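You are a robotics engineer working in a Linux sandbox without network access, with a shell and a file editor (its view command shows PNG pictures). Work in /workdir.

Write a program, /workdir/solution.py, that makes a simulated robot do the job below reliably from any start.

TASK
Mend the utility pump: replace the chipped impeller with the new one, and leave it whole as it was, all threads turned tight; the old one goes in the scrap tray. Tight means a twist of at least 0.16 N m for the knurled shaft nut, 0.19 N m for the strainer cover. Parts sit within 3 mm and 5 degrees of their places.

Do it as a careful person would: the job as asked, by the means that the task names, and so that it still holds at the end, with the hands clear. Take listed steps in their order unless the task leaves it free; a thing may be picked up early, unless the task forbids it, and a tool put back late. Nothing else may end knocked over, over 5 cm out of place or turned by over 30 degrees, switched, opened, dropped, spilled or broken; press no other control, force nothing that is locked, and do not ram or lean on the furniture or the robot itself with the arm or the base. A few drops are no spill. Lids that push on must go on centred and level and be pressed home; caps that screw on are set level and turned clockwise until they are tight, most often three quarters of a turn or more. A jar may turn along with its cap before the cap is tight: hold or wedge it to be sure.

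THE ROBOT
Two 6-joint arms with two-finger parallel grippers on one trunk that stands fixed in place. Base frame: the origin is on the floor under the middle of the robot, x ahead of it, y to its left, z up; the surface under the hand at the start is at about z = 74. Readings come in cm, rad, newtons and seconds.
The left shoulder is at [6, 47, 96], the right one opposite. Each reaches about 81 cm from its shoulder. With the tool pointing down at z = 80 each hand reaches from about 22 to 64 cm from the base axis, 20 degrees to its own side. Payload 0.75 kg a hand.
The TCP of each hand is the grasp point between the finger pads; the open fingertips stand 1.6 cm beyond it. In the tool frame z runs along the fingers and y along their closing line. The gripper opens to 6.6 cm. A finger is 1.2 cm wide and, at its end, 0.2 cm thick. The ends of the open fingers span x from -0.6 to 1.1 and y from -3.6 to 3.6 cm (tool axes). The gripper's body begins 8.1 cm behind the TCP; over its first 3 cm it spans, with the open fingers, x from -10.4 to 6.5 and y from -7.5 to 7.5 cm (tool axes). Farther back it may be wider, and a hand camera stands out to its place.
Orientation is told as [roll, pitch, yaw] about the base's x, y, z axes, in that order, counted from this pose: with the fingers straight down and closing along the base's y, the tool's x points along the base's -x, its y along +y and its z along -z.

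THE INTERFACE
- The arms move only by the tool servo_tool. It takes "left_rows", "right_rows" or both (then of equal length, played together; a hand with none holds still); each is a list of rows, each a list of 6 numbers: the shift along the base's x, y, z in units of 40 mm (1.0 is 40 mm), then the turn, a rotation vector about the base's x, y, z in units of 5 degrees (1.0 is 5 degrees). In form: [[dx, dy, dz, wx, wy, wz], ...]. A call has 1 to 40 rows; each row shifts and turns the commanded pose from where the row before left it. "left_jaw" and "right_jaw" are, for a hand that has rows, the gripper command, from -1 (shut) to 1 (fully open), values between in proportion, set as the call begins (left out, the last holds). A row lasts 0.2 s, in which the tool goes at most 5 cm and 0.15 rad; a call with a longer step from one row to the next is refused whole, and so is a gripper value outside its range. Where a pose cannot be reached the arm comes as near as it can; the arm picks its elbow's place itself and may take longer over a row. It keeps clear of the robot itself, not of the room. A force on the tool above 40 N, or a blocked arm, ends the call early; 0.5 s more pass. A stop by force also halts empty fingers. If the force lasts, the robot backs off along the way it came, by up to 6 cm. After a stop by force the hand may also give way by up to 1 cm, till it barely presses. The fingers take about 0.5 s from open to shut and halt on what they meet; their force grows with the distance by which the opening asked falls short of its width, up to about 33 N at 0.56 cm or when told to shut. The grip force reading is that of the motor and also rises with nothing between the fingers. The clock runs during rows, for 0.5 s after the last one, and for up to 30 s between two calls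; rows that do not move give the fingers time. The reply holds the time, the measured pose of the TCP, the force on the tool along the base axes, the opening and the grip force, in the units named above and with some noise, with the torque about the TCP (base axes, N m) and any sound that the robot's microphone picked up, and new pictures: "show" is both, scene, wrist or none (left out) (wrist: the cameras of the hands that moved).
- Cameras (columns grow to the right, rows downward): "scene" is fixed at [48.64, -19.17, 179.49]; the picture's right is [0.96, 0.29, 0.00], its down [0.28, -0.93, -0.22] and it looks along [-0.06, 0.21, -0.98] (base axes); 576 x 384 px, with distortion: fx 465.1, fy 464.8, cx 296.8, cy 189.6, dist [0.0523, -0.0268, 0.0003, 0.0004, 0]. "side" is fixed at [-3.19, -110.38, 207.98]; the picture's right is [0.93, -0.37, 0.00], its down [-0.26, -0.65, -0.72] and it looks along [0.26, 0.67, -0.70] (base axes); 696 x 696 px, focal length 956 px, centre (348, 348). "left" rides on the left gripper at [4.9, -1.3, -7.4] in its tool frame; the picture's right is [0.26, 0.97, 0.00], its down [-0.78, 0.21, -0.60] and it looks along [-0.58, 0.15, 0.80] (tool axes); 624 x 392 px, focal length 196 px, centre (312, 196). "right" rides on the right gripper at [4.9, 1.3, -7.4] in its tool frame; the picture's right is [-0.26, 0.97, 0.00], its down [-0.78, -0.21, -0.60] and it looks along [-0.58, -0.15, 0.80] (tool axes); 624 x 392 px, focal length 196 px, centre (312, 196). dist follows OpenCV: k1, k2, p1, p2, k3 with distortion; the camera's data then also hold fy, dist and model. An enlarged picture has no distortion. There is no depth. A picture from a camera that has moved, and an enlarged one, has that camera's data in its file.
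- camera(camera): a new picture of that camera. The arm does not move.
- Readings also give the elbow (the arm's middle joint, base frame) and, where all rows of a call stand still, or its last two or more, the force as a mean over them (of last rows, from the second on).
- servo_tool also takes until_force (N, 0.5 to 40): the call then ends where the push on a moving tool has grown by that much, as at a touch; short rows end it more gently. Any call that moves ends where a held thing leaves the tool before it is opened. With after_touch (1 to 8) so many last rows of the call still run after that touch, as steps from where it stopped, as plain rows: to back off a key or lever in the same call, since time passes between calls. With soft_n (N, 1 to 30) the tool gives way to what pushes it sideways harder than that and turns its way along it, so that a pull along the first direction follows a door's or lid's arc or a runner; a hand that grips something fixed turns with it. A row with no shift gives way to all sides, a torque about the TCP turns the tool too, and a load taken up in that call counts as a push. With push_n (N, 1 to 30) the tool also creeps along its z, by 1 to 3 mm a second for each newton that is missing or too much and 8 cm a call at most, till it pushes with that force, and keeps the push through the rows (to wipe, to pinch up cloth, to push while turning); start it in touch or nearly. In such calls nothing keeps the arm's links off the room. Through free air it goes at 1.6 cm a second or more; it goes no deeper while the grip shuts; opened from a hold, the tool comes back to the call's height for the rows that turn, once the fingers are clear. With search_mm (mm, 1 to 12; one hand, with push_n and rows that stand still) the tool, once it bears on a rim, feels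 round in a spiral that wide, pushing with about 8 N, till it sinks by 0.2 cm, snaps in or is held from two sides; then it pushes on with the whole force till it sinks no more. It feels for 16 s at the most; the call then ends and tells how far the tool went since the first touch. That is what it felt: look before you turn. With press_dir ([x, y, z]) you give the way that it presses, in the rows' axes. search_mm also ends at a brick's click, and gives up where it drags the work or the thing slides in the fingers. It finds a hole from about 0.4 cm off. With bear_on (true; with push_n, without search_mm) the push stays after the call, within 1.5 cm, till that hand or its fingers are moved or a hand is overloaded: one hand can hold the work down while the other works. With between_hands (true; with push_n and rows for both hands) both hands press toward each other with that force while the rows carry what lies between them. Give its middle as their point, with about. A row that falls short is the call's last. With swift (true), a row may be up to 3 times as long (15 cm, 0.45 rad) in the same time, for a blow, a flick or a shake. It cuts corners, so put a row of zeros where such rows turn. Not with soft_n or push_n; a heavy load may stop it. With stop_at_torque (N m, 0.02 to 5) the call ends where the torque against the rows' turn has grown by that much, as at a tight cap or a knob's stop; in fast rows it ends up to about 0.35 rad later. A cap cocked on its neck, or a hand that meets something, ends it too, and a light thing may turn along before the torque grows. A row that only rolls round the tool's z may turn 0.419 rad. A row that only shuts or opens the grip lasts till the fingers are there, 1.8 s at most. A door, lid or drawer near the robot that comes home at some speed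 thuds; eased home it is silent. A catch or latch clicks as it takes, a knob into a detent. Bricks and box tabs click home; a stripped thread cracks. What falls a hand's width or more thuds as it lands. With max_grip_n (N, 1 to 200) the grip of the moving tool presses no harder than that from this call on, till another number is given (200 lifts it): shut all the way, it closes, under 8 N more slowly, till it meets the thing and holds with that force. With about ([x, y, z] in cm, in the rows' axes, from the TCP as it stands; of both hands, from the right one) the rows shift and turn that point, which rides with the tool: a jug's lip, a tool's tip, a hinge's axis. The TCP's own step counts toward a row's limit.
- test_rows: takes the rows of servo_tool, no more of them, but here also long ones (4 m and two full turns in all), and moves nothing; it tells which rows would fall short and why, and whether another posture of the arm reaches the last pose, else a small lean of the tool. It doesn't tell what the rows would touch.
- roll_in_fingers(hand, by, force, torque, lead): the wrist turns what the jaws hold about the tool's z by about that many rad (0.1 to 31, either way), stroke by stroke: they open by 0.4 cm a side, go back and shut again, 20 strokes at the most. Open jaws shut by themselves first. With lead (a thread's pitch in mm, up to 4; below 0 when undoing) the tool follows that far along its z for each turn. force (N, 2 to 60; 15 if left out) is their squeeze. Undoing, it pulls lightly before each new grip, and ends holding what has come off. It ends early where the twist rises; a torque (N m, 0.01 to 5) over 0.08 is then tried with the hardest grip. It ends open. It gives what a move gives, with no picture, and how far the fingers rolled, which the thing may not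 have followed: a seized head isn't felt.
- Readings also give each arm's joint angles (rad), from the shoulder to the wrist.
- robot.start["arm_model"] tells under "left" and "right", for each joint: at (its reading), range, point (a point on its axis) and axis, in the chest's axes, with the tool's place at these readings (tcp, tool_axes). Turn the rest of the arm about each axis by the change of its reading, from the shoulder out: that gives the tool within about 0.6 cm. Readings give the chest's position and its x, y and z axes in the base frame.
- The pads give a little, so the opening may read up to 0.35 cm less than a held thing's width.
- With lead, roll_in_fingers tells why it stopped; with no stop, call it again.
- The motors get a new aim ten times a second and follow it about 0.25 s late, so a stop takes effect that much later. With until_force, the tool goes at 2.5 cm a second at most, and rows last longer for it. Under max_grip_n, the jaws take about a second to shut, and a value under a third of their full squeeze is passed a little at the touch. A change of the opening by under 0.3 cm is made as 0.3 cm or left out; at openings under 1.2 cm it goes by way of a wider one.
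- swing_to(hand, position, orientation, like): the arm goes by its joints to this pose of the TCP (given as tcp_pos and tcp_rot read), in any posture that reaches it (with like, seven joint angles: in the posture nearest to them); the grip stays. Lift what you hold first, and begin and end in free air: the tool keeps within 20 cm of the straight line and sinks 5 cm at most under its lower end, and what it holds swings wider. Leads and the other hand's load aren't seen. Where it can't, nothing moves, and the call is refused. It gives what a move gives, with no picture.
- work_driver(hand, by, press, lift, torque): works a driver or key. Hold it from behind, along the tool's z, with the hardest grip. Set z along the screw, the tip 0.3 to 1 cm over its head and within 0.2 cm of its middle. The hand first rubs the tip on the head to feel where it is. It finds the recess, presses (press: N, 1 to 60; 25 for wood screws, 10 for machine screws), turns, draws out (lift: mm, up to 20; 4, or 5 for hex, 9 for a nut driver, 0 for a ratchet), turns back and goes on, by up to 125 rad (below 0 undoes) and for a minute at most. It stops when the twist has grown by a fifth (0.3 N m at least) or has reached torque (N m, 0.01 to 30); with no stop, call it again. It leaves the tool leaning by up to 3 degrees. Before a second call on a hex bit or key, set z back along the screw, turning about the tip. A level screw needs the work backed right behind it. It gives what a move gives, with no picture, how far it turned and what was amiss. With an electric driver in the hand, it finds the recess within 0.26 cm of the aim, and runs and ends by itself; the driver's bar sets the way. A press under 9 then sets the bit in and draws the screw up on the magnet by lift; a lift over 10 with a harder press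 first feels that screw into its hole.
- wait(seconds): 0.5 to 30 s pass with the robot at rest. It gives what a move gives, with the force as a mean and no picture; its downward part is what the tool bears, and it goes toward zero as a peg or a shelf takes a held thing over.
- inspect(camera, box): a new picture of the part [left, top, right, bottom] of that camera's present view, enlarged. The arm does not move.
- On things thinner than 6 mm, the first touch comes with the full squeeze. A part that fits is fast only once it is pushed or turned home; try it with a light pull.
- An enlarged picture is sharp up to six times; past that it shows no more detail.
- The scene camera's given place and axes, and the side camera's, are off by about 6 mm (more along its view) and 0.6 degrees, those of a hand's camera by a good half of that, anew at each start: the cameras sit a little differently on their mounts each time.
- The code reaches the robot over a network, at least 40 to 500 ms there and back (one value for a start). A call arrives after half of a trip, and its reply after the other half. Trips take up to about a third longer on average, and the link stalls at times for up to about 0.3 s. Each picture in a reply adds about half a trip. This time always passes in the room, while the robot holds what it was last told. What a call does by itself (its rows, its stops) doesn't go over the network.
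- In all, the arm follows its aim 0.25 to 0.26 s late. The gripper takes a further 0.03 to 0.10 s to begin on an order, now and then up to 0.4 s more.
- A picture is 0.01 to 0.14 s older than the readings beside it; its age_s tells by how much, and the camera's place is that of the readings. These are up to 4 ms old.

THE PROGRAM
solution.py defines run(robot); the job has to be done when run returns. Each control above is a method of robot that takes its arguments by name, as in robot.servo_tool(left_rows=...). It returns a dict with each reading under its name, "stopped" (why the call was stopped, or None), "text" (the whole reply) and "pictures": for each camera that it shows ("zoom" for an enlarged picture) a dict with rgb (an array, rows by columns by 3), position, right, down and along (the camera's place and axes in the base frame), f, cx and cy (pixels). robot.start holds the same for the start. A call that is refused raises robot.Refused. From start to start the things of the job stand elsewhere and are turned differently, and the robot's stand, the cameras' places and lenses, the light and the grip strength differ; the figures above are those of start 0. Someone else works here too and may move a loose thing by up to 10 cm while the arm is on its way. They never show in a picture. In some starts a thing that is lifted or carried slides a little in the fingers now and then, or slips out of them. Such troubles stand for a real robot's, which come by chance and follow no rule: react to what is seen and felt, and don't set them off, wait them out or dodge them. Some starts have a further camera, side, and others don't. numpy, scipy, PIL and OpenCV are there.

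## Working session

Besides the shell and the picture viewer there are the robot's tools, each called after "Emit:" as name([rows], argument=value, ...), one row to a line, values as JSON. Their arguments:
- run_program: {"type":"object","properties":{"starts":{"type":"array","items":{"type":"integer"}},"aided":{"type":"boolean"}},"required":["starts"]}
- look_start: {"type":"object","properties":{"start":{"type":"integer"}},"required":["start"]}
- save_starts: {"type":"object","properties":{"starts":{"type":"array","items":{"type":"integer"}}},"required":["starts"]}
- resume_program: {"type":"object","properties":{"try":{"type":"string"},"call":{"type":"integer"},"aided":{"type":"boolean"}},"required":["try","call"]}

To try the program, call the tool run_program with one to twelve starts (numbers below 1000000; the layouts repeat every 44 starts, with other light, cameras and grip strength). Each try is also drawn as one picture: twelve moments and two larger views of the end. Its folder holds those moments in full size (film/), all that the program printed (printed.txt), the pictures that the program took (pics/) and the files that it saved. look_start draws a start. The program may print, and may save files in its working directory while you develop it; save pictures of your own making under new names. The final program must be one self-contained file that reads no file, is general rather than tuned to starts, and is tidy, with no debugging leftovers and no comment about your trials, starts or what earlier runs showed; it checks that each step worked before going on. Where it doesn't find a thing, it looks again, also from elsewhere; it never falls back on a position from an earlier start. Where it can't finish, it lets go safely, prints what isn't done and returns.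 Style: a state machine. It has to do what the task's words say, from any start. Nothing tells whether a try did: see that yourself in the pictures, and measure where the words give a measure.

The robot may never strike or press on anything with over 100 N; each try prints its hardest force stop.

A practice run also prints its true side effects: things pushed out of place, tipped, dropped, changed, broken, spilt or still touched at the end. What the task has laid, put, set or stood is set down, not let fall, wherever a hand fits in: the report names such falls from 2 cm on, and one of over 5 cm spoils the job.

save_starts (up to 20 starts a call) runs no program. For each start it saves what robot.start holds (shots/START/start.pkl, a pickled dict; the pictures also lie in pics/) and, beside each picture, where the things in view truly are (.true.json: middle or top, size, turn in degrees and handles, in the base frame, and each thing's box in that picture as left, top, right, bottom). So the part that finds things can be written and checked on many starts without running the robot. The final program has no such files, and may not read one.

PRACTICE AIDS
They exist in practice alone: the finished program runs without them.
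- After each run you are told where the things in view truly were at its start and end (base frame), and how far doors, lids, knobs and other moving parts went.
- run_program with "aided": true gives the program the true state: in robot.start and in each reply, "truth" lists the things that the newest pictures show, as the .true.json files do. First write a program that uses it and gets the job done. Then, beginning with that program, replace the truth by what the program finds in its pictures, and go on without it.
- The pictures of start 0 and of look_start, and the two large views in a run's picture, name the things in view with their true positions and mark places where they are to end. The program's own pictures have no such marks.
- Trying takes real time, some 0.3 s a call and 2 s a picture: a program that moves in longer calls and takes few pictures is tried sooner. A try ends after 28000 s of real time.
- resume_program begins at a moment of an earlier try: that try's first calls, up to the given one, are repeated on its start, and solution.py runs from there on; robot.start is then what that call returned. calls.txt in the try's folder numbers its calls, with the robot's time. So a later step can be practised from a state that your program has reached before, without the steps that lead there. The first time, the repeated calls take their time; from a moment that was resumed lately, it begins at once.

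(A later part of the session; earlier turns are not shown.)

```bash
cd /workdir; cat dev/dbg.py; cat dev/ed.py dev/t.py dev/show.py dev/lg.py dev/a31.py; ls; ls runs* tries* 2>/dev/null | tail -30
```

```text
# ======== development only
import pickle, traceback, time, os
np.set_printoptions(precision=2, suppress=True, linewidth=220)
LOG=[]; TRUTH={}; SNAP={}; TRACE=[]
THINGS={t.name:t for t in (COVER,NUT,OLD,NEW,TRAY)}
SHORT={'strainer cover':'cover','knurled':'nut','chipped':'old','new imp':'new','utility':'pump','scrap':'tray'}
def note(*a): TRACE.append(f"{len(LOG)+BASE[0]} t{NOW[0]:.0f} "+' '.join(str(x) for x in a))
BASE=[0]; NOW=[0]
_call=Link.call
def _logged(self,control,**a):
    r=_call(self,control,**a); NOW[0]=self.readings['t']
    for t in r.get('truth',[]): TRUTH[t['name']]=t
    LOG.append(dict(n=len(LOG)+1+BASE[0],name=control,k=a,r={k:v for k,v in self.readings.items() if k not in('pictures','arm_model')},stopped=r.get('stopped'),pics={c:{k:v for k,v in p.items() if k!='rgb'} for c,p in r.get('pictures',{}).items()}))
    if r.get('stopped'): note('  STOP',r['stopped'][:110])
    for l in r.get('text','').split('\n'):
        if 'sound' in l or 'microphone' in l or 'heard' in l: note('  SOUND',l[:140])
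    return r
Link.call=_logged
_view=Camera.view
def _v(self,points=None):
    v=_view(self,points); LOG[-1].update(vpose=(v.pose.p,v.pose.R),side=self.name)
    if isinstance(self,Hand): LOG[-1].update(mount=(self.mount.p,self.mount.R),tool=(self.pose.p,self.pose.R),load=self.load and self.load.name)
    return v
Camera.view=_v
def truth_of(name):
    key={'shaft nut':'knurled'}.get(name,name)
    for k,t in TRUTH.items():
        if key in k: return f"{t.get('centre') or t.get('top')} {t.get('foot_top_z')} y{t.get('yaw')} t{t.get('tilt')}"
    return ''
def fmt(x):
    if isinstance(x,Pose): return f"{x.p} y{x.yaw/DEG:.0f} t{x.tilt/DEG:.1f}"
    if isinstance(x,Fit): return f"{fmt(x.pose)} {x.agree} sh{x.share:.2f}"
    if isinstance(x,Thing): return x.name
    if isinstance(x,(float,np.floating)): return f"{x:.2f}"
    if isinstance(x,tuple): return '('+', '.join(fmt(y) for y in x)+')'
    if isinstance(x,Camera): return x.name
    return str(x)
def hs(h):
    yaw,lean=h.split(h.pose)
    return f"{h.name[0]} {h.pose.p} y{yaw/DEG:.0f} {(lean[:2]/DEG).round(1)} F{np.round(h.value('ft_force'))} Mz{h.value('moment')[2]} w{h.opening}"
def traced(name,extra):
    f=globals()[name]
    def g(*a,**k):
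        r=f(*a,**k); note('   ',name,extra(a,r)); return r
    globals()[name]=g
def _ft(a,r):
    LOG[-1].setdefault('fits',[]).append((a[1].name,r.pose.p,r.pose.R,r.share,a[2].p,a[2].R)); return f"{a[1].name} {fmt(r)} | {truth_of(a[1].name)}"
def _fp(a,r):
    LOG[-1].setdefault('fits',[]).append(('pump',r.pose.p,r.pose.R,r.share,a[1].p,a[1].R)); return f"{fmt(r)} {r.errors[:3]}"
traced('fit_thing',_ft); traced('fit_tilted',_ft); Bench.search.__defaults__=(fit_thing,); Bench.examine.__defaults__=(0.5,fit_thing); traced('fit_pump',_fp); traced('find_board',lambda a,r:fmt(r))
traced('fit_board',lambda a,r:f"{r.agree} d{r.pose.p-a[1].p} {(rotvec(r.pose.R@a[1].R.T)/DEG).round(1)} err{(r.errors[3:]/DEG).round(1)}")
traced('find_mount',lambda a,r:r and r.p)
def tracem(cls,name):
    f=getattr(cls,name)
    def g(self,*a,**k):
        n=len(LOG); r=f(self,*a,**k)
        h=self if isinstance(self,Hand) else None
        note('  ',name,f'[{len(LOG)-n}]',fmt(r)[:120] if r is not None else '',hs(h) if h else '',('| '+truth_of(h.load.name)) if h and h.load else ''); return r
    setattr(cls,name,g)
for _n in 'go settle lower roll wiggle comes_away grab let_go level'.split(): tracem(Hand,_n)
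for _n in 'free_spot'.split(): tracem(Bench,_n)
for _n in '_offer _snug _wrist_friction _well_held'.split(): tracem(Job,_n)
class _P(pickle.Pickler):
    def persistent_id(self,o):
        if isinstance(o,Thing): return 'T'+o.name
        if isinstance(o,Link): return 'L'
        if isinstance(o,type) and o in (Pose,Hand,Camera,Job): return 'C'+o.__name__
def snap(job):
    def enc(o):
        if isinstance(o,Thing): return ('T',o.name)
        if isinstance(o,Link): return ('L',)
        if isinstance(o,Pose): return ('P',o.p,o.R)
        if isinstance(o,Camera): return ('C',o.name)
        if isinstance(o,Counter): return ('N',dict(o))
        if isinstance(o,dict): return ('D',[(enc(k),enc(v)) for k,v in o.items()])
        if isinstance(o,set): return ('S',[enc(v) for v in o])
        if isinstance(o,list): return ('A',[enc(v) for v in o])
        return ('V',o)
    return dict(job=enc(job.__dict__),hands=[enc(h.__dict__) for h in job.hands],readings={k:v for k,v in job.link.readings.items() if k!='pictures'})
def unsnap(job,s):
    cams={c.name:c for c in job.hands+job.cameras}
    def dec(o):
        k=o[0]
        return THINGS[o[1]] if k=='T' else job.link if k=='L' else Pose(o[1],o[2]) if k=='P' else cams[o[1]] if k=='C' else Counter(o[1]) if k=='N' else {dec(a):dec(b) for a,b in o[1]} if k=='D' else {dec(v) for v in o[1]} if k=='S' else [dec(v) for v in o[1]] if k=='A' else o[1]
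    job.__dict__.update(dec(s['job']))
    for h,d in zip(job.hands,s['hands']): h.__dict__.update(dec(d))
    job.link.readings={**s['readings'],**job.link.readings}
VERBOSE=False; FORCE=[]; DROP={}; _LIFT={}
def _guard(f):
    def g(job,part):
        try: return f(job,part)
        except Setback as e: note('SETBACK',e); raise
        except Exception: note('FAULT',traceback.format_exc()); print('FAULT'); raise
    return g
for _n in {s[0].__name__ for s in STATES.values()}: setattr(Job,_n,_guard(getattr(Job,_n))); getattr(Job,_n).key=_n; _LIFT[_n]=getattr(Job,_n)
STATES={k:(_LIFT[s[0].__name__],*s[1:]) for k,s in STATES.items()}
_grab=Hand.grab; _follow=Hand.follow
def _g(self,part,pose):
    self.z0=self.read.p[2]; return _grab(self,part,pose)
def _f(self,*a,**k):
    r=_follow(self,*a,**k)
    if self.load and DROP.get(self.load.name) and 'push_n' not in k and self.read.p[2]>getattr(self,'z0',0)+(1.9 if self.load is NUT else 2.6):
        DROP[self.load.name]-=1; self.z0=1e3
        if DROP[self.load.name]==0:
            note('TEST DROP',self.load.name); _follow(self,[],1,opening=self.load.width+0.7); _follow(self,[],3,opening=0)
    return r
Hand.grab=_g; Hand.follow=_f
_step=step
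def step(job,state):
    SNAP[len(LOG)+BASE[0]]=(state,snap(job)); note('STATE',state,f'real {time.time()-T0:.0f}')
    if VERBOSE or state=='withdraw': print(f"[{len(LOG)+BASE[0]} t{NOW[0]:.0f} r{time.time()-T0:.0f}] {state}")
    if state==STOP_AT: return 'done'
    if state in FORCE: FORCE.remove(state); job.setbacks[state]=2
    try: return _step(job,state)
    finally: save()
def save():
    pickle.dump(LOG,open('log.pkl','wb')); pickle.dump(SNAP,open('snap.pkl','wb')); open('trace.txt','w').write('\n'.join(TRACE)+'\n')
_run=run; T0=time.time(); RESUME=None; STOP_AT=None
def run(robot):
    for t in robot.start.get('truth',[]): TRUTH[t['name']]=t
    try:
        if not RESUME: return _run(robot)
        d,n=RESUME; first=pickle.load(open(f'/workdir/runs/{d}/start.pkl','rb')); now=dict(robot.start); BASE[0]=n
        robot.start.update({**first,**now,'pictures':first['pictures']}); state,s=pickle.load(open(f'/workdir/runs/{d}/snap.pkl','rb'))[n]
        job=Job(robot); job.link.readings=now; unsnap(job,s); job.setbacks.clear()
        while state not in('done','give up'): state=step(job,state)
    except Exception: print(traceback.format_exc()[-1200:])
    finally:
        save(); pickle.dump(robot.start,open('start.pkl','wb'))
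def sub(f,a,b):
    f={'v':'b_view','s':'c_shapes','h':'e_hand','b':'f_bench','j':'g_job'}.get(f,f); f=f'/workdir/src/{f}.py' if '/' not in f else f
    s=open(f).read(); assert s.count(a)==1,(f,a[:80],s.count(a)); open(f,'w').write(s.replace(a,b))
def redef(f,name,text):
    """replaces a whole def"""
    import re
    f={'v':'b_view','s':'c_shapes','h':'e_hand','b':'f_bench','j':'g_job'}.get(f,f); f=f'/workdir/src/{f}.py'
    L=open(f).read().split('\n'); I=[i for i,l in enumerate(L) if re.match(r'\s*def '+name+r'\(',l)]; assert len(I)==1,(name,I)
    i=I[0]; ind=len(L[i])-len(L[i].lstrip()); k=i+1
    while k<len(L) and (not L[k].strip() or len(L[k])-len(L[k].lstrip())>ind): k+=1
    while not L[k-1].strip(): k-=1
    L[i:k]=text.strip('\n').split('\n') if text.strip() else []
    open(f,'w').write('\n'.join(L))
import sys,glob,pickle,json,time
for _f in sorted(glob.glob('/workdir/src/*.py')): exec(compile(open(_f).read(),_f,'exec'))
np.set_printoptions(precision=3, suppress=True, linewidth=220)
def load(f):
    p=json.load(open(f[:-4]+'.json')); p['rgb']=cv2.imread(f)[:,:,::-1].copy(); return p
def start(i): return pickle.load(open(f'/workdir/shots/{i}/start.pkl','rb'))
def truth(i):
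    T={}
    for f in glob.glob(f'/workdir/shots/{i}/pics/*.true.json'):
        for t in json.load(open(f))['things']: T[t['name']]=t
    return T
def readpose(r,h): return Pose(r[h+'_tcp_pos'],Rotation.from_euler('xyz',r[h+'_tcp_rot']).as_matrix()@DOWN)
def draw(view,items,k=1.0,gamma=1.0,nrm=0,grain=1.0):
    im=cv2.resize(((view.rgb[:,:,::-1]/255)**gamma*255).astype(np.uint8),None,fx=k,fy=k,interpolation=cv2.INTER_CUBIC)
    for shape,pose in items:
        for e in shape(pose.inv()(view.pose.p)):
            u,n=project_edges(view,pose(e.points),e.tangents@pose.R.T); f,at,_=match_edges(view,e,pose,2,grain); f&=abs(((at-u)*n).sum(1))<grain
            for a,b,ok in zip(u,n,f):
                if abs(a).max()<5000:
                    c=(0,255,0) if ok else (0,0,255)
                    cv2.circle(im,tuple(np.round((a*k-.5)*16).astype(int)),12,c,-1,cv2.LINE_AA,4)
                    if nrm: cv2.line(im,tuple((a*k).astype(int)),tuple((a*k+b*nrm).astype(int)),c,1)
    return im
def mont(ims,nc,out='/workdir/m.png',W=None,labels=None):
    if W: ims=[cv2.resize(i,None,fx=W/i.shape[1],fy=W/i.shape[1],interpolation=cv2.INTER_AREA) for i in ims]
    H=max(i.shape[0] for i in ims);W=max(i.shape[1] for i in ims);o=[]
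    for k,i in enumerate(ims):
        z=np.zeros((H,W,3),np.uint8); z[:i.shape[0],:i.shape[1]]=i; o.append(z)
        if labels: cv2.putText(z,str(labels[k]),(3,13),0,0.45,(0,0,0),3);cv2.putText(z,str(labels[k]),(3,13),0,0.45,(0,255,255),1)
    while len(o)%nc: o.append(o[0]*0)
    cv2.imwrite(out,np.vstack([np.hstack(o[k:k+nc]) for k in range(0,len(o),nc)]))
def views(run):
    d=f'/workdir/runs/{run}/'; L=pickle.load(open(d+'log.pkl','rb'))
    fs=[f for f in sorted(glob.glob(d+'pics/*.png')) if '/000_' not in f]; E=[e for e in L if e['pics']]
    out={}
    for e,f in zip(E,fs[len(fs)-len(E):]):
        v=View(load(f),Pose(*e['vpose']) if 'vpose' in e else None); v.e=e; v.picture=load(f); out[f.split('/')[-1][:3]]=v
    return out
def ortho(v,c,half,step=0.02,gamma=0.7):
    s=np.arange(-half,half+step/2,step); g=np.stack(np.broadcast_arrays(s[None,:],-s[:,None],0.0),-1)+c
    u=(v.pixels(g)-0.5).astype(np.float32)
    im=cv2.remap(((v.rgb[:,:,::-1]/255)**gamma*255).astype(np.uint8),u[...,0],u[...,1],cv2.INTER_CUBIC)
    n=len(s)//2
    for k in range(-int(half),int(half)+1):
        for l in range(-int(half),int(half)+1): cv2.drawMarker(im,(n+int(round(k/step)),n+int(round(l/step))),(255,255,0),cv2.MARKER_CROSS,5)
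    return im
# show.py run n1 n2 ... : the pictures of these calls with their fits
exec(open('/workdir/dev/t.py').read())
d=sorted(glob.glob(f'/workdir/runs/{sys.argv[1]}*'))[0].split('/')[-1]
def calls(run):
    dd=f'/workdir/runs/{run}/'; L=pickle.load(open(dd+'log.pkl','rb'))
    fs=[f for f in sorted(glob.glob(dd+'pics/*.png'),key=lambda f:int(f.split('/')[-1].split('_')[0])) if '/000_' not in f]; E=[e for e in L if e['pics']]
    return {e['n']:(e,f) for e,f in zip(E,fs[len(fs)-len(E):])}
C=calls(d); SH={t.name:t.shape for t in (COVER,NUT,OLD,NEW,TRAY)}; SH['pump']=pump_shape
if __name__=='__main__':
    ims=[];lab=[]
    for n in sys.argv[2:]:
        e,f=C[int(n.rstrip('z'))]; v=View(load(f),Pose(*e['vpose']) if 'vpose' in e else None)
        k=1.0
        if n.endswith('z'): k=2.5
        im=draw(v,[(SH[x[0]],Pose(x[1],x[2])) for x in e.get('fits',[])],k,0.8)
        if k>1:
            x=e['fits'][0]; c=(v.pixels(x[1]+UP*0.7)*k).astype(int); c=np.clip(c,[312,196],[im.shape[1]-312,im.shape[0]-196]); im=im[c[1]-196:c[1]+196,c[0]-312:c[0]+312]
        ims.append(im); lab.append(n+' '+' '.join('%s %.2f'%(x[0][:9],x[3]) for x in e.get('fits',[])))
    mont(ims,min(3,len(ims)),W=624,labels=lab)
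# lg.py run a b : the calls' readings
import sys,pickle,numpy as np,glob
np.set_printoptions(precision=2,suppress=True,linewidth=220)
d=sorted(glob.glob(f'/workdir/runs/{sys.argv[1]}*'))[0]; L=pickle.load(open(d+'/log.pkl','rb')); a,b=int(sys.argv[2]),int(sys.argv[3]); key=sys.argv[4] if len(sys.argv)>4 else None
for e in L:
    if a<=e['n']<=b:
        k=e['k']; r=e['r']; h='right' if 'right_rows' in k or k.get('camera')=='right' else 'left'
        rows=np.array(k.get(h+'_rows',[[0]*6])); s=rows.sum(0)*[4,4,4,5,5,5]
        tr=[f"{t.get('centre')} t{t.get('tilt')} y{t.get('yaw')}" for t in r.get('truth',[]) if key and key in t['name']]
        print(e['n'],e['name'][:5],h[0],len(rows),s,{x:y for x,y in k.items() if 'rows' not in x} or '','->',np.array(r[h+'_tcp_pos']),np.array(r[h+'_ft_force']).round(0),'Mz',r[h+'_moment'][2],'w',r[h+'_gripper_width'],*tr,(e['stopped'] or '')[:60])
exec(open('/workdir/dev/t.py').read())
src=open('/workdir/dev/dbg.py').read()
THINGS={t.name:t for t in (COVER,NUT,OLD,NEW,TRAY)}
exec(src[src.index('def snap(job)'):src.index('VERBOSE=False')])
def restore(run,n):
    class Rb: start=pickle.load(open(f'/workdir/runs/{run}/start.pkl','rb'))
    job=Job(Rb); st,s=pickle.load(open(f'/workdir/runs/{run}/snap.pkl','rb'))[n]; job.link.readings={}; unsnap(job,s); return job
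if __name__=='__main__':
    j=restore('038_start47',175); p=j.places[NUT]; print(p.p,j.pump.p); posts=j.surroundings(NUT,p.p); print(posts)
    h=j.worker
    for lean in (20,30,35,40):
        best=max(((j.merit(h,grasp_pose(NUT,p.p,y,lean*DEG),NUT,posts),y) for y,_ in j.grasp_yaws(h,NUT,p)))
        t=grasp_pose(NUT,p.p,best[1],lean*DEG); pts=t(gripper_points(NUT.gape))
        print(lean,best,[round(float(clearance(pts,posts[k:k+1])),2) for k in range(len(posts))],pts[:,2].min(),np.sort(pts[:,2])[-24:][:6])
__pycache__
dev
m.png
m1.png
m2.png
ov.png
ov.py
pics
runs
shots
solution.py
src
src_032
src_old
start0
038_start6
039_start100
039_start88
039_start89
039_start90
039_start91
039_start92
039_start93
039_start94
039_start95
039_start96
039_start97
039_start98
040_start92
041_start101
041_start102
041_start103
041_start104
041_start105
041_start106
041_start107
041_start132
041_start144
041_start99
042_start101
042_start104
042_start105
042_start106
042_start145
042_start188
```

```bash
cd /workdir; grep -n "SETBACK\|FAULT\|STATE\|SOUND" runs/042_start106/trace.txt | head -70; echo; grep -n "SETBACK\|FAULT\|STATE\|SOUND" runs/042_start104/trace.txt | head -60
```

```text
1:0 t0 STATE survey real 0
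16:19 t19 STATE unscrew cover real 17
38:44 t65 STATE park cover real 63
48:61 t88 STATE unscrew nut real 88
118:130 t226 STATE park nut real 248
129:148 t250 STATE pull old real 275
150:169 t289 STATE pass old on real 325
160:187 t311 STATE fetch old real 356
178:211 t342 STATE scrap old real 386
201:244 t389 STATE check tray real 444
206:248 t394 STATE fetch new real 448
224:269 t419 STATE slip new on real 473
243:287 t452 SETBACK the new impeller has left the fingers
244:287 t452 STATE fetch new real 511
267:311 t488 STATE slip new on real 567
296:351 t536 STATE press new home real 641
314:368 t564 SETBACK the pump's flange can't be made out
315:368 t564 STATE press new home real 664
321:372 t567 SETBACK the pump's flange can't be made out
322:372 t567 STATE press new home real 668
357:404 t618 STATE fetch nut real 731
375:424 t638 STATE start nut real 750
396:451 t679 STATE tighten nut real 808
491:546 t893 STATE fetch cover real 1088
508:567 t918 STATE start cover real 1115
545:610 t986 STATE tighten cover real 1207
584:646 t1044 STATE withdraw real 1271

1:0 t0 STATE survey real 0
16:19 t23 STATE unscrew cover real 20
38:47 t88 STATE park cover real 77
49:65 t118 STATE unscrew nut real 108
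120:144 t296 STATE park nut real 304
123:145 t301   SOUND heard: thud
125:145 t301 SETBACK the shaft nut has left the fingers
126:145 t301 STATE park nut real 310
154:184 t358 STATE pull old real 372
173:203 t397 STATE pass old on real 423
183:220 t426 STATE fetch old real 461
201:244 t466 STATE scrap old real 495
228:281 t534 STATE check tray real 578
235:287 t543 STATE fetch new real 586
253:317 t589 STATE slip new on real 623
281:351 t650 STATE press new home real 707
318:383 t715 STATE fetch nut real 790
336:406 t750 SETBACK the shaft nut has left the fingers
337:406 t750 STATE re-lay nut real 816
429:512 t872 SETBACK the shaft nut is nowhere to be seen
430:512 t872 STATE re-lay nut real 966
522:618 t996 SETBACK the shaft nut is nowhere to be seen
523:618 t996 STATE re-lay nut real 1117
622:731 t1132 SETBACK the shaft nut is nowhere to be seen
623:731 t1132 STATE re-lay nut real 1263
712:834 t1244 SETBACK the shaft nut is nowhere to be seen
713:834 t1244 STATE re-lay nut real 1384
814:949 t1376 SETBACK the shaft nut is nowhere to be seen
815:949 t1376 STATE re-lay nut real 1511
905:1053 t1489 SETBACK the shaft nut is nowhere to be seen
```

```bash
cd /workdir; sed -n 224,325p runs/042_start106/trace.txt | cut -c1-220; python3 dev/lg.py 042_start106 278 290 "new imp" | cut -c1-220
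```

```text
269 t419 STATE slip new on real 473
270 t422    go [1]  l [41.31  3.99 90.59] y-91 [1.4 1.3] F[-1.  2. -4.] Mz-0.13 w5.49 | [40.8, 2.8, 89.5] [88.7, 90.3] y-90.0 t2
271 t422    go [1]  l [41.34  3.95 91.77] y-91 [1.1 1.1] F[-0.  2. -4.] Mz-0.09 w5.49 | [40.8, 2.8, 90.7] [89.9, 91.4] y-90.0 t1
272 t426    go [1]  l [ 30.    46.58 105.68] y0 [ 0.8 -0.1] F[ 6. -1.  4.] Mz0.0 w5.49 | [29.0, 45.0, 104.5] [103.8, 105.2] y1.0 t1
273 t428    go [1]  l [ 29.98  46.61 104.65] y0 [ 0.8 -0.1] F[ 6. -1.  2.] Mz0.05 w5.49 | [28.9, 45.0, 103.5] [102.8, 104.2] y1.0 t1
274 t428     find_board [46.97 16.51 75.4 ] y0 t0.0 [28 50 50  0] sh0.64
275 t430    go [1]  l [ 36.51  36.49 101.66] y0 [1.  0.4] F[-7.  5. -4.] Mz-0.11 w5.49 | [35.6, 35.0, 100.5] [99.8, 101.3] y1.0 t1
276 t430     fit_board [ 0  0 46 17] d[ 0.92  5.12 -3.37] [ 8.3 -0.5  1.1] err[1.5 0.9 0.2]
277 t431    go [1]  l [ 38.67  32.61 101.66] y-28 [0.7 0.1] F[-8.  5. -4.] Mz0.1 w5.49 | [37.8, 31.2, 100.5] [99.8, 101.2] y-27.0 t1
278 t431     fit_board [ 3 35 48  0] d[0.38 0.08 0.16] [ 0.  -0.7  0.1] err[2.  0.9 0.1]
279 t434    go [1]  l [ 34.86  40.   101.76] y28 [1.4 0.5] F[ 7. -3.  2.] Mz-0.11 w5.49 | [33.9, 38.4, 100.6] [99.8, 101.4] y29.0 t2
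280 t434     fit_board [ 9  6 14  0] d[0.63 0.21 0.21] [-0.  -0.8  0.1] err[0.9 2.1 0.5]
281 t438    go [1]  l [ 40.73  28.74 101.63] y-56 [0.2 0.1] F[-8.  6. -3.] Mz0.14 w5.49 | [39.9, 27.4, 100.4] [99.7, 101.1] y-56.0 t0
282 t438     fit_board [25 29 22 22] d[ 0.38 -0.01  0.11] [ 0.2 -0.4  0.3] err[0.2 0.7 0.2]
283 t440    go [1]  l [ 30.01  46.68 104.56] y-1 [0.7 0.1] F[ 7. -2.  2.] Mz-0.16 w5.42 | [29.1, 44.9, 103.5] [102.7, 104.2] y-5.0 t1
284 t444    go [1]  r [ 37.48  -3.55 101.84] y0 [0.3 0.2] F[-11. -14.  -7.] Mz0.11 w6.6 
285 t444     fit_board [17 14 38 50] d[ 0.15 -0.03  0.05] [-0.1 -0.2 -0.1] err[0.2 0.9 0.1]
286 t448    go [1]  r [ 30.39 -46.65 105.07] y0 [1.4 0.3] F[7. 1. 2.] Mz-0.12 w6.6 
287 t452    go [1]  l [48.55 16.77 95.5 ] y-30 [0.9 0.2] F[-13.  10.  -3.] Mz0.11 w4.68 | [49.2, 14.8, 94.0] [93.2, 94.7] y-47.0 t2
287 t452 SETBACK the new impeller has left the fingers
287 t452 STATE fetch new real 511
288 t454    go [1]  l [ 49.27  16.2  103.09] y-30 [-1.3 -3. ] F[-15.  12.  -7.] Mz0.13 w6.6 
289 t454     fit_board [33 21  5 33] d[-0.05  0.14 -0.11] [-0.1  0.2 -0.5] err[0.3 0.4 0.1]
291 t454     fit_thing new impeller [51.26 15.6  87.59] y-10 t1.5 [ 3  7  3  7  8  5 21  8  9] sh0.35 | [49.9, 14.3, 90.3] [87.8, 92.8] y-48.0 t36
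292 t454     fit_thing new impeller [44.71 21.15 87.99] y14 t0.5 [6 0 0 0 7 4 9 3 1] sh0.20 | [49.9, 14.3, 90.3] [87.8, 92.8] y-48.0 t36
294 t454     fit_thing new impeller [54.6  13.33 77.8 ] y21 t1.3 [ 3  6  4  3  5  2 29 13  9] sh0.36 | [49.9, 14.3, 90.3] [87.8, 92.8] y-48.0 t36
295 t454     fit_thing new impeller [52.73 14.31 78.19] y-20 t0.1 [ 6  3  5  6  8  5 26  6  9] sh0.36 | [49.9, 14.3, 90.3] [87.8, 92.8] y-48.0 t36
296 t454     fit_thing new impeller [63.98 15.97 70.01] y13 t1.5 [ 3  4  7  7  5  2 19 12 15] sh0.36 | [49.9, 14.3, 90.3] [87.8, 92.8] y-48.0 t36
297 t454     fit_thing new impeller [52.99 13.36 75.88] y-26 t1.1 [ 5  3  4  9  5  4 22  7 14] sh0.36 | [49.9, 14.3, 90.3] [87.8, 92.8] y-48.0 t36
298 t454     fit_thing new impeller [44.44 21.9  73.92] y-22 t0.4 [ 7  3  0  0  1  7 12  6  6] sh0.23 | [49.9, 14.3, 90.3] [87.8, 92.8] y-48.0 t36
299 t454     fit_thing new impeller [43.04 17.07 78.32] y23 t0.9 [ 8  3  0  0  5  4 15  9 10] sh0.33 | [49.9, 14.3, 90.3] [87.8, 92.8] y-48.0 t36
301 t454     fit_tilted new impeller [50.07 16.11 89.51] y-15 t35.6 [13  5 13 14 14  6 34 26 30] sh0.76 | [49.9, 14.3, 90.3] [87.8, 92.8] y-48.0 t36
302 t477    go [1]  l [50.61 15.52 96.07] y-42 [-8.1  3.2] F[ 5. -5.  4.] Mz0.11 w6.6 
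302 t477    level [0]  l [50.61 15.52 96.07] y-42 [-8.1  3.2] F[ 5. -5.  4.] Mz0.11 w6.6 
303 t477     fit_thing new impeller [50.12 16.03 89.88] y-14 t35.9 [14 14 14 14 14 14 17 27 30] sh0.77 | [49.9, 14.3, 90.3] [87.8, 92.8] y-48.0 t36
303 t477    level [0]  l [50.61 15.52 96.07] y-42 [-8.1  3.2] F[ 5. -5.  4.] Mz0.11 w6.6 
305 t481    settle [2] True l [50.91 15.61 93.93] y-42 [-8.3  3. ] F[ 2. -2.  3.] Mz0.09 w6.6 
306 t481     fit_thing new impeller [50.17 16.   89.67] y-15 t35.9 [13 14 14 14 13 14 26 28 30] sh0.81 | [49.9, 14.3, 90.3] [87.8, 92.8] y-48.0 t36
306 t481    level [0]  l [50.91 15.61 93.93] y-42 [-8.3  3. ] F[ 2. -2.  3.] Mz0.09 w6.6 
308 t484    settle [2] True l [51.02 15.6  91.83] y-42 [-8.3  3. ] F[ 2. -3.  3.] Mz0.09 w6.6 
309 t486    grab [1] True l [51.02 15.61 91.81] y-42 [-8.3  3. ] F[-1.  1.  3.] Mz0.07 w5.49 | [49.9, 14.3, 90.3] [87.8, 92.8] y-48.0 t36
311 t488     fit_thing new impeller [49.96 16.15 93.2 ] y-15 t36.7 [13 12 14 14 12 13 19 29 30] sh0.78 | [49.8, 14.4, 93.7] [91.2, 96.3] y-49.0 t37
311 t488    _well_held [0] True  
311 t488 STATE slip new on real 567
312 t490    go [1]  l [50.63 15.96 96.77] y-42 [-7.2  4.1] F[-10.   8.  -5.] Mz-0.08 w5.49 | [49.6, 14.7, 95.3] [92.7, 97.8] y-48.0 t38
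313 t492    go [1]  l [48.26 16.85 96.61] y-30 [-16.7 -32.9] F[10. -7. -0.] Mz-0.03 w5.49 | [48.1, 15.1, 94.8] [94.0, 95.6] y-30.0 t2
314 t493    go [1]  l [48.18 16.9  96.07] y-30 [-17.2 -33.6] F[ 4. -2.  3.] Mz-0.06 w5.49 | [48.1, 15.1, 94.3] [93.5, 95.0] y-30.0 t1
315 t493     fit_board [25  0  0 26] d[ 0.58  0.66 -0.1 ] [ 1.  -0.5  0.5] err[0.6 0.5 0.4]
316 t493     fit_thing new impeller [48.19 16.42 93.89] y0 t0.6 [11  6 14 14 12 13 24 28 30] sh0.76 | [48.1, 15.1, 94.3] [93.5, 95.0] y-30.0 t1
316 t493    level [0]  l [47.79 16.58 96.17] y-30 [-18.3 -33. ] F[ 4. -2.  3.] Mz-0.06 w5.49 | [48.1, 15.1, 94.3] [93.5, 95.0] y-30.0 t1
319 t498    settle [3] True l [48.24 16.7  95.66] y-30 [-18.6 -32.4] F[-9.  5. -1.] Mz0.13 w5.49 | [48.5, 15.2, 93.7] [93.0, 94.5] y-31.0 t2
320 t498     fit_thing new impeller [48.65 16.52 93.36] y-0 t1.4 [12  6 14 13 12 13 36 27 30] sh0.81 | [48.5, 15.2, 93.7] [93.0, 94.5] y-31.0 t2
320 t498     fit_pump [48.47 16.64 87.59] y0 t0.1 [37  9] sh0.87 [0.03 0.01 0.02]
322 t502    lower [2] 1.29 l [48.53 16.59 94.47] y-31 [-19.1 -33.2] F[ 1. -1.  4.] Mz-0.03 w5.49 | [48.8, 15.0, 92.5] [91.8, 93.3] y-31.0 t1
323 t502     fit_thing new impeller [48.98 16.39 92.18] y-1 t0.7 [12  7 14 13 12 14 27 27 30] sh0.78 | [48.8, 15.0, 92.5] [91.8, 93.3] y-31.0 t1
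323 t502     fit_pump [48.44 16.64 87.62] y0 t0.2 [36 11] sh0.89 [0.02 0.01 0.01]
324 t504    lower [1] 0.38 l [48.17 16.96 93.59] y-30 [-18.6 -32.9] F[ 4. -2.  3.] Mz-0.04 w5.49 | [48.4, 15.4, 91.7] [90.9, 92.4] y-31.0 t1
325 t505    level [1]  l [48.37 17.2  93.6 ] y-30 [-18.  -33.6] F[ 2. -0.  2.] Mz-0.05 w5.49 | [48.7, 15.7, 91.7] [91.0, 92.4] y-30.0 t1
329 t511    settle [4] True l [48.06 16.72 95.83] y-30 [-17.2 -32.5] F[-1. -0. -5.] Mz0.08 w5.49 | [48.3, 15.3, 93.9] [93.1, 94.7] y-30.0 t1
330 t511     fit_thing new impeller [48.46 16.58 93.53] y1 t1.6 [12  6 14 13 11 13 33 29 30] sh0.80 | [48.3, 15.3, 93.9] [93.2, 94.7] y-30.0 t1
330 t511     fit_pump [48.39 16.6  87.59] y0 t0.1 [39 10] sh0.92 [0.02 0.01 0.02]
334 t517    lower [4] 0.86 l [47.91 16.72 94.04] y-30 [-18.3 -34.1] F[1. 0. 4.] Mz-0.02 w5.49 | [48.2, 15.2, 92.2] [91.4, 92.9] y-30.0 t1
335 t517     fit_thing new impeller [48.36 16.56 91.76] y0 t0.4 [12  6 14 12 12 13 21 28 30] sh0.74 | [48.2, 15.2, 92.2] [91.4, 92.9] y-30.0 t1
335 t517     fit_pump [48.4  16.6  87.58] y0 t0.1 [33 14] sh0.82 [0.01 0.01 0.01]
337 t520    lower [2] 0.20 l [47.91 16.67 93.36] y-30 [-18.4 -34. ] F[ 1. -1.  5.] Mz0.0 w5.49 | [48.2, 15.2, 91.5] [90.7, 92.2] y-30.0 t1
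348 t531    lower [11] -0.47 l [48.07 16.67 91.43] y-31 [-19.4 -35. ] F[-1.  1. 11.] Mz0.01 w5.49 | [48.4, 15.1, 89.6] [88.8, 90.4] y-31.0 t2
349 t531     fit_thing new impeller [48.45 16.51 89.22] y-0 t1.5 [13  6 13 14 13 13 20 29 26] sh0.73 | [48.4, 15.1, 89.6] [88.8, 90.4] y-31.0 t2
349 t531     fit_pump [48.41 16.59 87.53] y0 t0.2 [31 16] sh0.64 [0.01 0.01 0.01]
349 t531    _offer [38] [ 0.04 -0.08  1.69] y-0 t1.5  
350 t536    wiggle [1]  l [48.01 16.69 90.95] y-30 [-19.6 -34.9] F[-2.  2.  5.] Mz-0.15 w5.49 | [48.4, 15.1, 89.1] [88.3, 89.8] y-31.0 t1
351 t536     fit_thing new impeller [48.4  16.53 88.71] y0 t0.5 [ 9  7 14 13 11 13 19 26 25] sh0.68 | [48.4, 15.1, 89.1] [88.3, 89.8] y-31.0 t1
351 t536     fit_pump [48.35 16.59 87.53] y1 t0.3 [33 13] sh0.61 [0.01 0.01 0.01]
351 t536 STATE press new home real 641
352 t540    let_go [1]  l [47.43 17.21 91.59] y-30 [-17.7 -32.5] F[-2. -1. -7.] Mz0.02 w6.57 
353 t541    go [1]  l [47.03 17.87 93.39] y-30 [-16.  -31.3] F[ 0. -1. -6.] Mz0.05 w6.57 
354 t542    go [1]  l [47.24 17.74 95.02] y-30 [-15.8 -31.5] F[-0.  0. -6.] Mz0.08 w6.57 
355 t545    go [1]  l [ 30.12  46.77 105.01] y0 [ 0.8 -0.2] F[ 5. -1.  2.] Mz0.03 w6.57 
356 t545     find_board [46.97 16.51 75.4 ] y0 t0.0 [27 50 50  0] sh0.64
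357 t548    go [1]  l [ 36.56  36.64 101.92] y0 [1.4 0.4] F[-6.  4. -3.] Mz-0.14 w6.57 
358 t548     fit_board [17 44 33  0] d[-0.59 -0.72  0.65] [-1.1  0.8 -0.2] err[0.9 1.1 0.1]
359 t550    go [1]  l [ 30.1   46.73 104.75] y0 [ 1.  -0.1] F[ 6. -3.  3.] Mz0.16 w6.57 
360 t553    go [1]  r [ 37.42  -3.53 101.37] y0 [0.  0.4] F[-11. -14.  -4.] Mz0.1 w6.6 
361 t553     fit_board [17 14 38 50] d[ 0.05 -0.05 -0.01] [-0.   0.1 -0.2] err[0.2 0.8 0.1]
362 t558    go [1]  r [ 30.42 -46.71 104.61] y0 [1.4 0.3] F[6. 1. 2.] Mz-0.1 w6.6 
363 t561    go [1]  l [48.63 16.52 95.76] y0 [1.4 0.2] F[-13.  10.  -4.] Mz-0.11 w6.57 
364 t562    go [1]  l [48.79 16.4  94.58] y0 [ 1.1 -0.2] F[ 3. -1.  4.] Mz-0.06 w6.57 
365 t562     fit_board [11 29  8 23] d[-0.17 -0.17 -0.3 ] [-0.1 -0.2 -0.1] err[0.3 0.2 0.1]
367 t564    level [2]  l [48.77 16.36 93.77] y1 [0.5 0.6] F[ 13. -10.   0.] Mz0.09 w6.57 
368 t564     fit_thing new impeller [48.84 16.61 88.43] y-0 t1.4 [14 14 13 13 14 13 54 24 30] sh0.93 | [48.4, 15.1, 89.1] [88.3, 89.8] y-31.0 t1
368 t564     fit_pump [48.67 16.56 87.43] y0 t0.0 [37  8] sh0.37 [0.02 0.02 0.03]
368 t564 SETBACK the pump's flange can't be made out
368 t564 STATE press new home real 664
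369 t566    go [1]  l [48.93 16.63 93.93] y1 [1.5 0.5] F[-13.  10.  -1.] Mz-0.13 w6.57 
370 t566     fit_board [ 8 27  8 22] d[-0.05 -0.02 -0.02] [-0.1  0.   0. ] err[0.3 0.2 0.1]
371 t567    level [1]  l [49.02 16.29 93.41] y1 [0.7 0.1] F[10. -9.  2.] Mz0.08 w6.57 
372 t567     fit_thing new impeller [48.86 16.61 88.42] y-0 t1.3 [14 14 12 14 13 13 50 25 28] sh0.90 | [48.4, 15.1, 89.1] [88.3, 89.8] y-31.0 t1
372 t567     fit_pump [48.76 16.47 87.49] y1 t0.0 [27 10] sh0.31 [0.02 0.03 0.06]
372 t567 SETBACK the pump's flange can't be made out
372 t567 STATE press new home real 668
373 t569    go [1]  l [49.   16.55 95.48] y1 [2.  0.4] F[-13.  10.  -4.] Mz-0.13 w6.57 
374 t572    go [1]  l [ 30.19  46.72 104.72] y0 [0.9 0.2] F[ 6. -2.  3.] Mz0.13 w6.57 
375 t572     find_board [46.97 16.51 75.4 ] y0 t0.0 [25 50 50  0] sh0.62
278 camer l 1 [0 0 0 0 0 0] {'camera': 'left'} -> [ 37.87  30.83 101.65] [-8.  5. -4.] Mz 0.1 w 5.49 [37.8, 31.2, 100.5] t1 y-27.0 
279 servo l 9 [-4.02  7.99 -0.   -0.41  1.54 57.27]  -> [ 34.06  38.22 101.75] [ 7. -3.  2.] Mz -0.11 w 5.49 [33.9, 38.4, 100.6] t2 y29.0 
280 camer l 1 [0 0 0 0 0 0] {'camera': 'left'} -> [ 34.06  38.22 101.75] [ 7. -3.  2.] Mz -0.11 w 5.49 [33.9, 38.4, 100.6] t2 y29.0 
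281 servo l 13 [  6.03 -11.9    0.     0.61  -2.31 -85.91]  -> [ 39.93  26.96 101.62] [-8.  6. -3.] Mz 0.14 w 5.49 [39.9, 27.4, 100.4] t0 y-56.0 
282 camer l 1 [0 0 0 0 0 0] {'camera': 'left'} -> [ 39.93  26.96 101.62] [-8.  6. -3.] Mz 0.14 w 5.49 [39.9, 27.4, 100.4] t0 y-56.0 
283 servo l 9 [-10.79  18.39   2.68  -0.5    1.03  57.55]  -> [ 29.34  44.79 104.65] [ 7. -2.  2.] Mz -0.16 w 5.42 [29.1, 44.9, 103.5] t1 y-5.0 
284 servo r 16 [ 7.04 43.47 -2.58 -0.   -0.   -0.  ]  -> [ 37.16  -5.76 101.76] [-11. -14.  -7.] Mz 0.11 w 6.6 [29.0, 45.0, 103.5] t1 y-5.0 
285 camer r 1 [0 0 0 0 0 0] {'camera': 'right'} -> [ 37.16  -5.76 101.76] [-11. -14.  -7.] Mz 0.11 w 6.6 [29.0, 45.0, 103.5] t1 y-5.0 
286 servo r 16 [ -7.11 -43.43   2.64  -0.14  -0.22  -0.13]  -> [ 30.06 -48.8  105.05] [7. 1. 2.] Mz -0.12 w 6.6 [29.0, 45.0, 103.5] t1 y-5.0 
287 servo l 14 [ 18.9  -30.52  -8.36   0.34  -0.63 -30.92]  -> [47.88 14.88 95.59] [-13.  10.  -3.] Mz 0.11 w 4.68 [49.2, 14.8, 94.0] t2 y-47.0 
288 servo l 4 [ 0.61 -0.21  7.58 -2.42 -3.32 -0.02] {'left_jaw': 1.0} -> [ 48.6   14.31 103.18] [-15.  12.  -7.] Mz 0.13 w 6.6 [49.9, 14.3, 90.3] t36 y-48.0 
289 camer l 1 [0 0 0 0 0 0] {'camera': 'left'} -> [ 48.6   14.31 103.18] [-15.  12.  -7.] Mz 0.13 w 6.6 [49.9, 14.3, 90.3] t36 y-48.0 
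290 inspe l 1 [0 0 0 0 0 0] {'camera': 'left', 'box': [152, 0, 438, 180]} -> [ 48.6   14.31 103.18] [-15.  12.  -7.] Mz 0.13 w 6.6 [49.9, 14.3, 90.3] t36 y-48.0 
```

```bash
cd /workdir; python3 dev/show.py 042_start106 368 372 351; sed -n 325,345p runs/042_start106/trace.txt | cut -c1-200
```

```text
375 t572     find_board [46.97 16.51 75.4 ] y0 t0.0 [25 50 50  0] sh0.62
376 t574    go [1]  l [ 36.64  36.63 101.75] y1 [1.2 0.4] F[-8.  4. -4.] Mz-0.14 w6.57 
377 t574     fit_board [18 45 37  0] d[0.39 0.25 0.22] [ 0.2 -0.1  0.2] err[0.9 1.1 0.1]
378 t576    go [1]  l [ 30.28  46.67 104.68] y0 [ 0.8 -0. ] F[ 7. -2.  3.] Mz0.12 w6.57 
379 t580    go [1]  r [ 37.44  -3.5  101.29] y0 [0.1 0.2] F[-10. -14.  -6.] Mz0.11 w6.6 
380 t580     fit_board [17 14 38 50] d[-0.06  0.02 -0.02] [ 0.  -0.1  0.1] err[0.2 0.8 0.1]
381 t584    go [1]  r [ 30.41 -46.7  104.65] y0 [1.4 0.4] F[7. 0. 2.] Mz-0.13 w6.6 
382 t588    go [1]  l [48.98 16.76 95.58] y1 [1.6 0.3] F[-13.  11.  -3.] Mz-0.14 w6.57 
383 t589    go [1]  l [49.18 16.59 94.28] y1 [ 1.2 -0.1] F[ 2. -2.  4.] Mz-0.1 w6.57 
384 t589     fit_board [12 28  7 21] d[-0.23 -0.2  -0.29] [-0.2  0.  -0.2] err[0.3 0.2 0.1]
385 t590    level [1]  l [49.24 16.45 94.18] y1 [0.6 0.2] F[ 6. -5.  4.] Mz0.1 w6.57 
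386 t590     fit_thing new impeller [48.8  16.66 88.42] y-0 t1.2 [14 14 14 14 14 13 51 24 28] sh0.91 | [48.4, 15.1, 89.1] [88.3, 89.8] y-31.0 t1
386 t590     fit_pump [48.77 16.65 87.28] y0 t0.0 [86 32] sh0.94 [0.01 0.01 0.01]
387 t592    roll [1]  l [49.15 16.4  93.49] y-31 [0.4 0.4] F[ 12. -10.   2.] Mz0.14 w6.57 
388 t592     fit_thing new impeller [48.85 16.65 88.44] y-0 t1.3 [13 13 14  9 14 11 53 28 28] sh0.90 | [48.4, 15.1, 89.1] [88.3, 89.8] y-31.0 t1
388 t592     fit_pump [48.82 16.66 87.27] y0 t0.1 [84 31] sh0.93 [0.01 0.01 0.01]
388 t592    level [0]  l [49.15 16.4  93.49] y-31 [0.4 0.4] F[ 12. -10.   2.] Mz0.14 w6.57 
393 t600    settle [5] True l [49.08 16.53 90.36] y-31 [-0.1 -0.3] F[ 6. -5.  3.] Mz0.04 w6.57 
394 t601    grab [1] True l [49.05 16.5  90.35] y-31 [-0.1 -0.2] F[-3.  1.  0.] Mz0.22 w5.49 | [48.4, 15.1, 89.1] [88.3, 89.8] y-31.0 t1
395 t605    wiggle [1]  l [49.13 16.46 90.14] y-32 [-0.2 -0.7] F[ 3. -1. 14.] Mz-0.29 w5.49 | [48.4, 15.1, 88.9] [88.2, 89.6] y-32.0 t1
396 t605     fit_thing new impeller [48.92 16.63 88.22] y-1 t0.8 [13  9 13  9 10 12 47 25 20] sh0.80 | [48.4, 15.1, 88.9] [88.2, 89.6] y-32.0 t1
```

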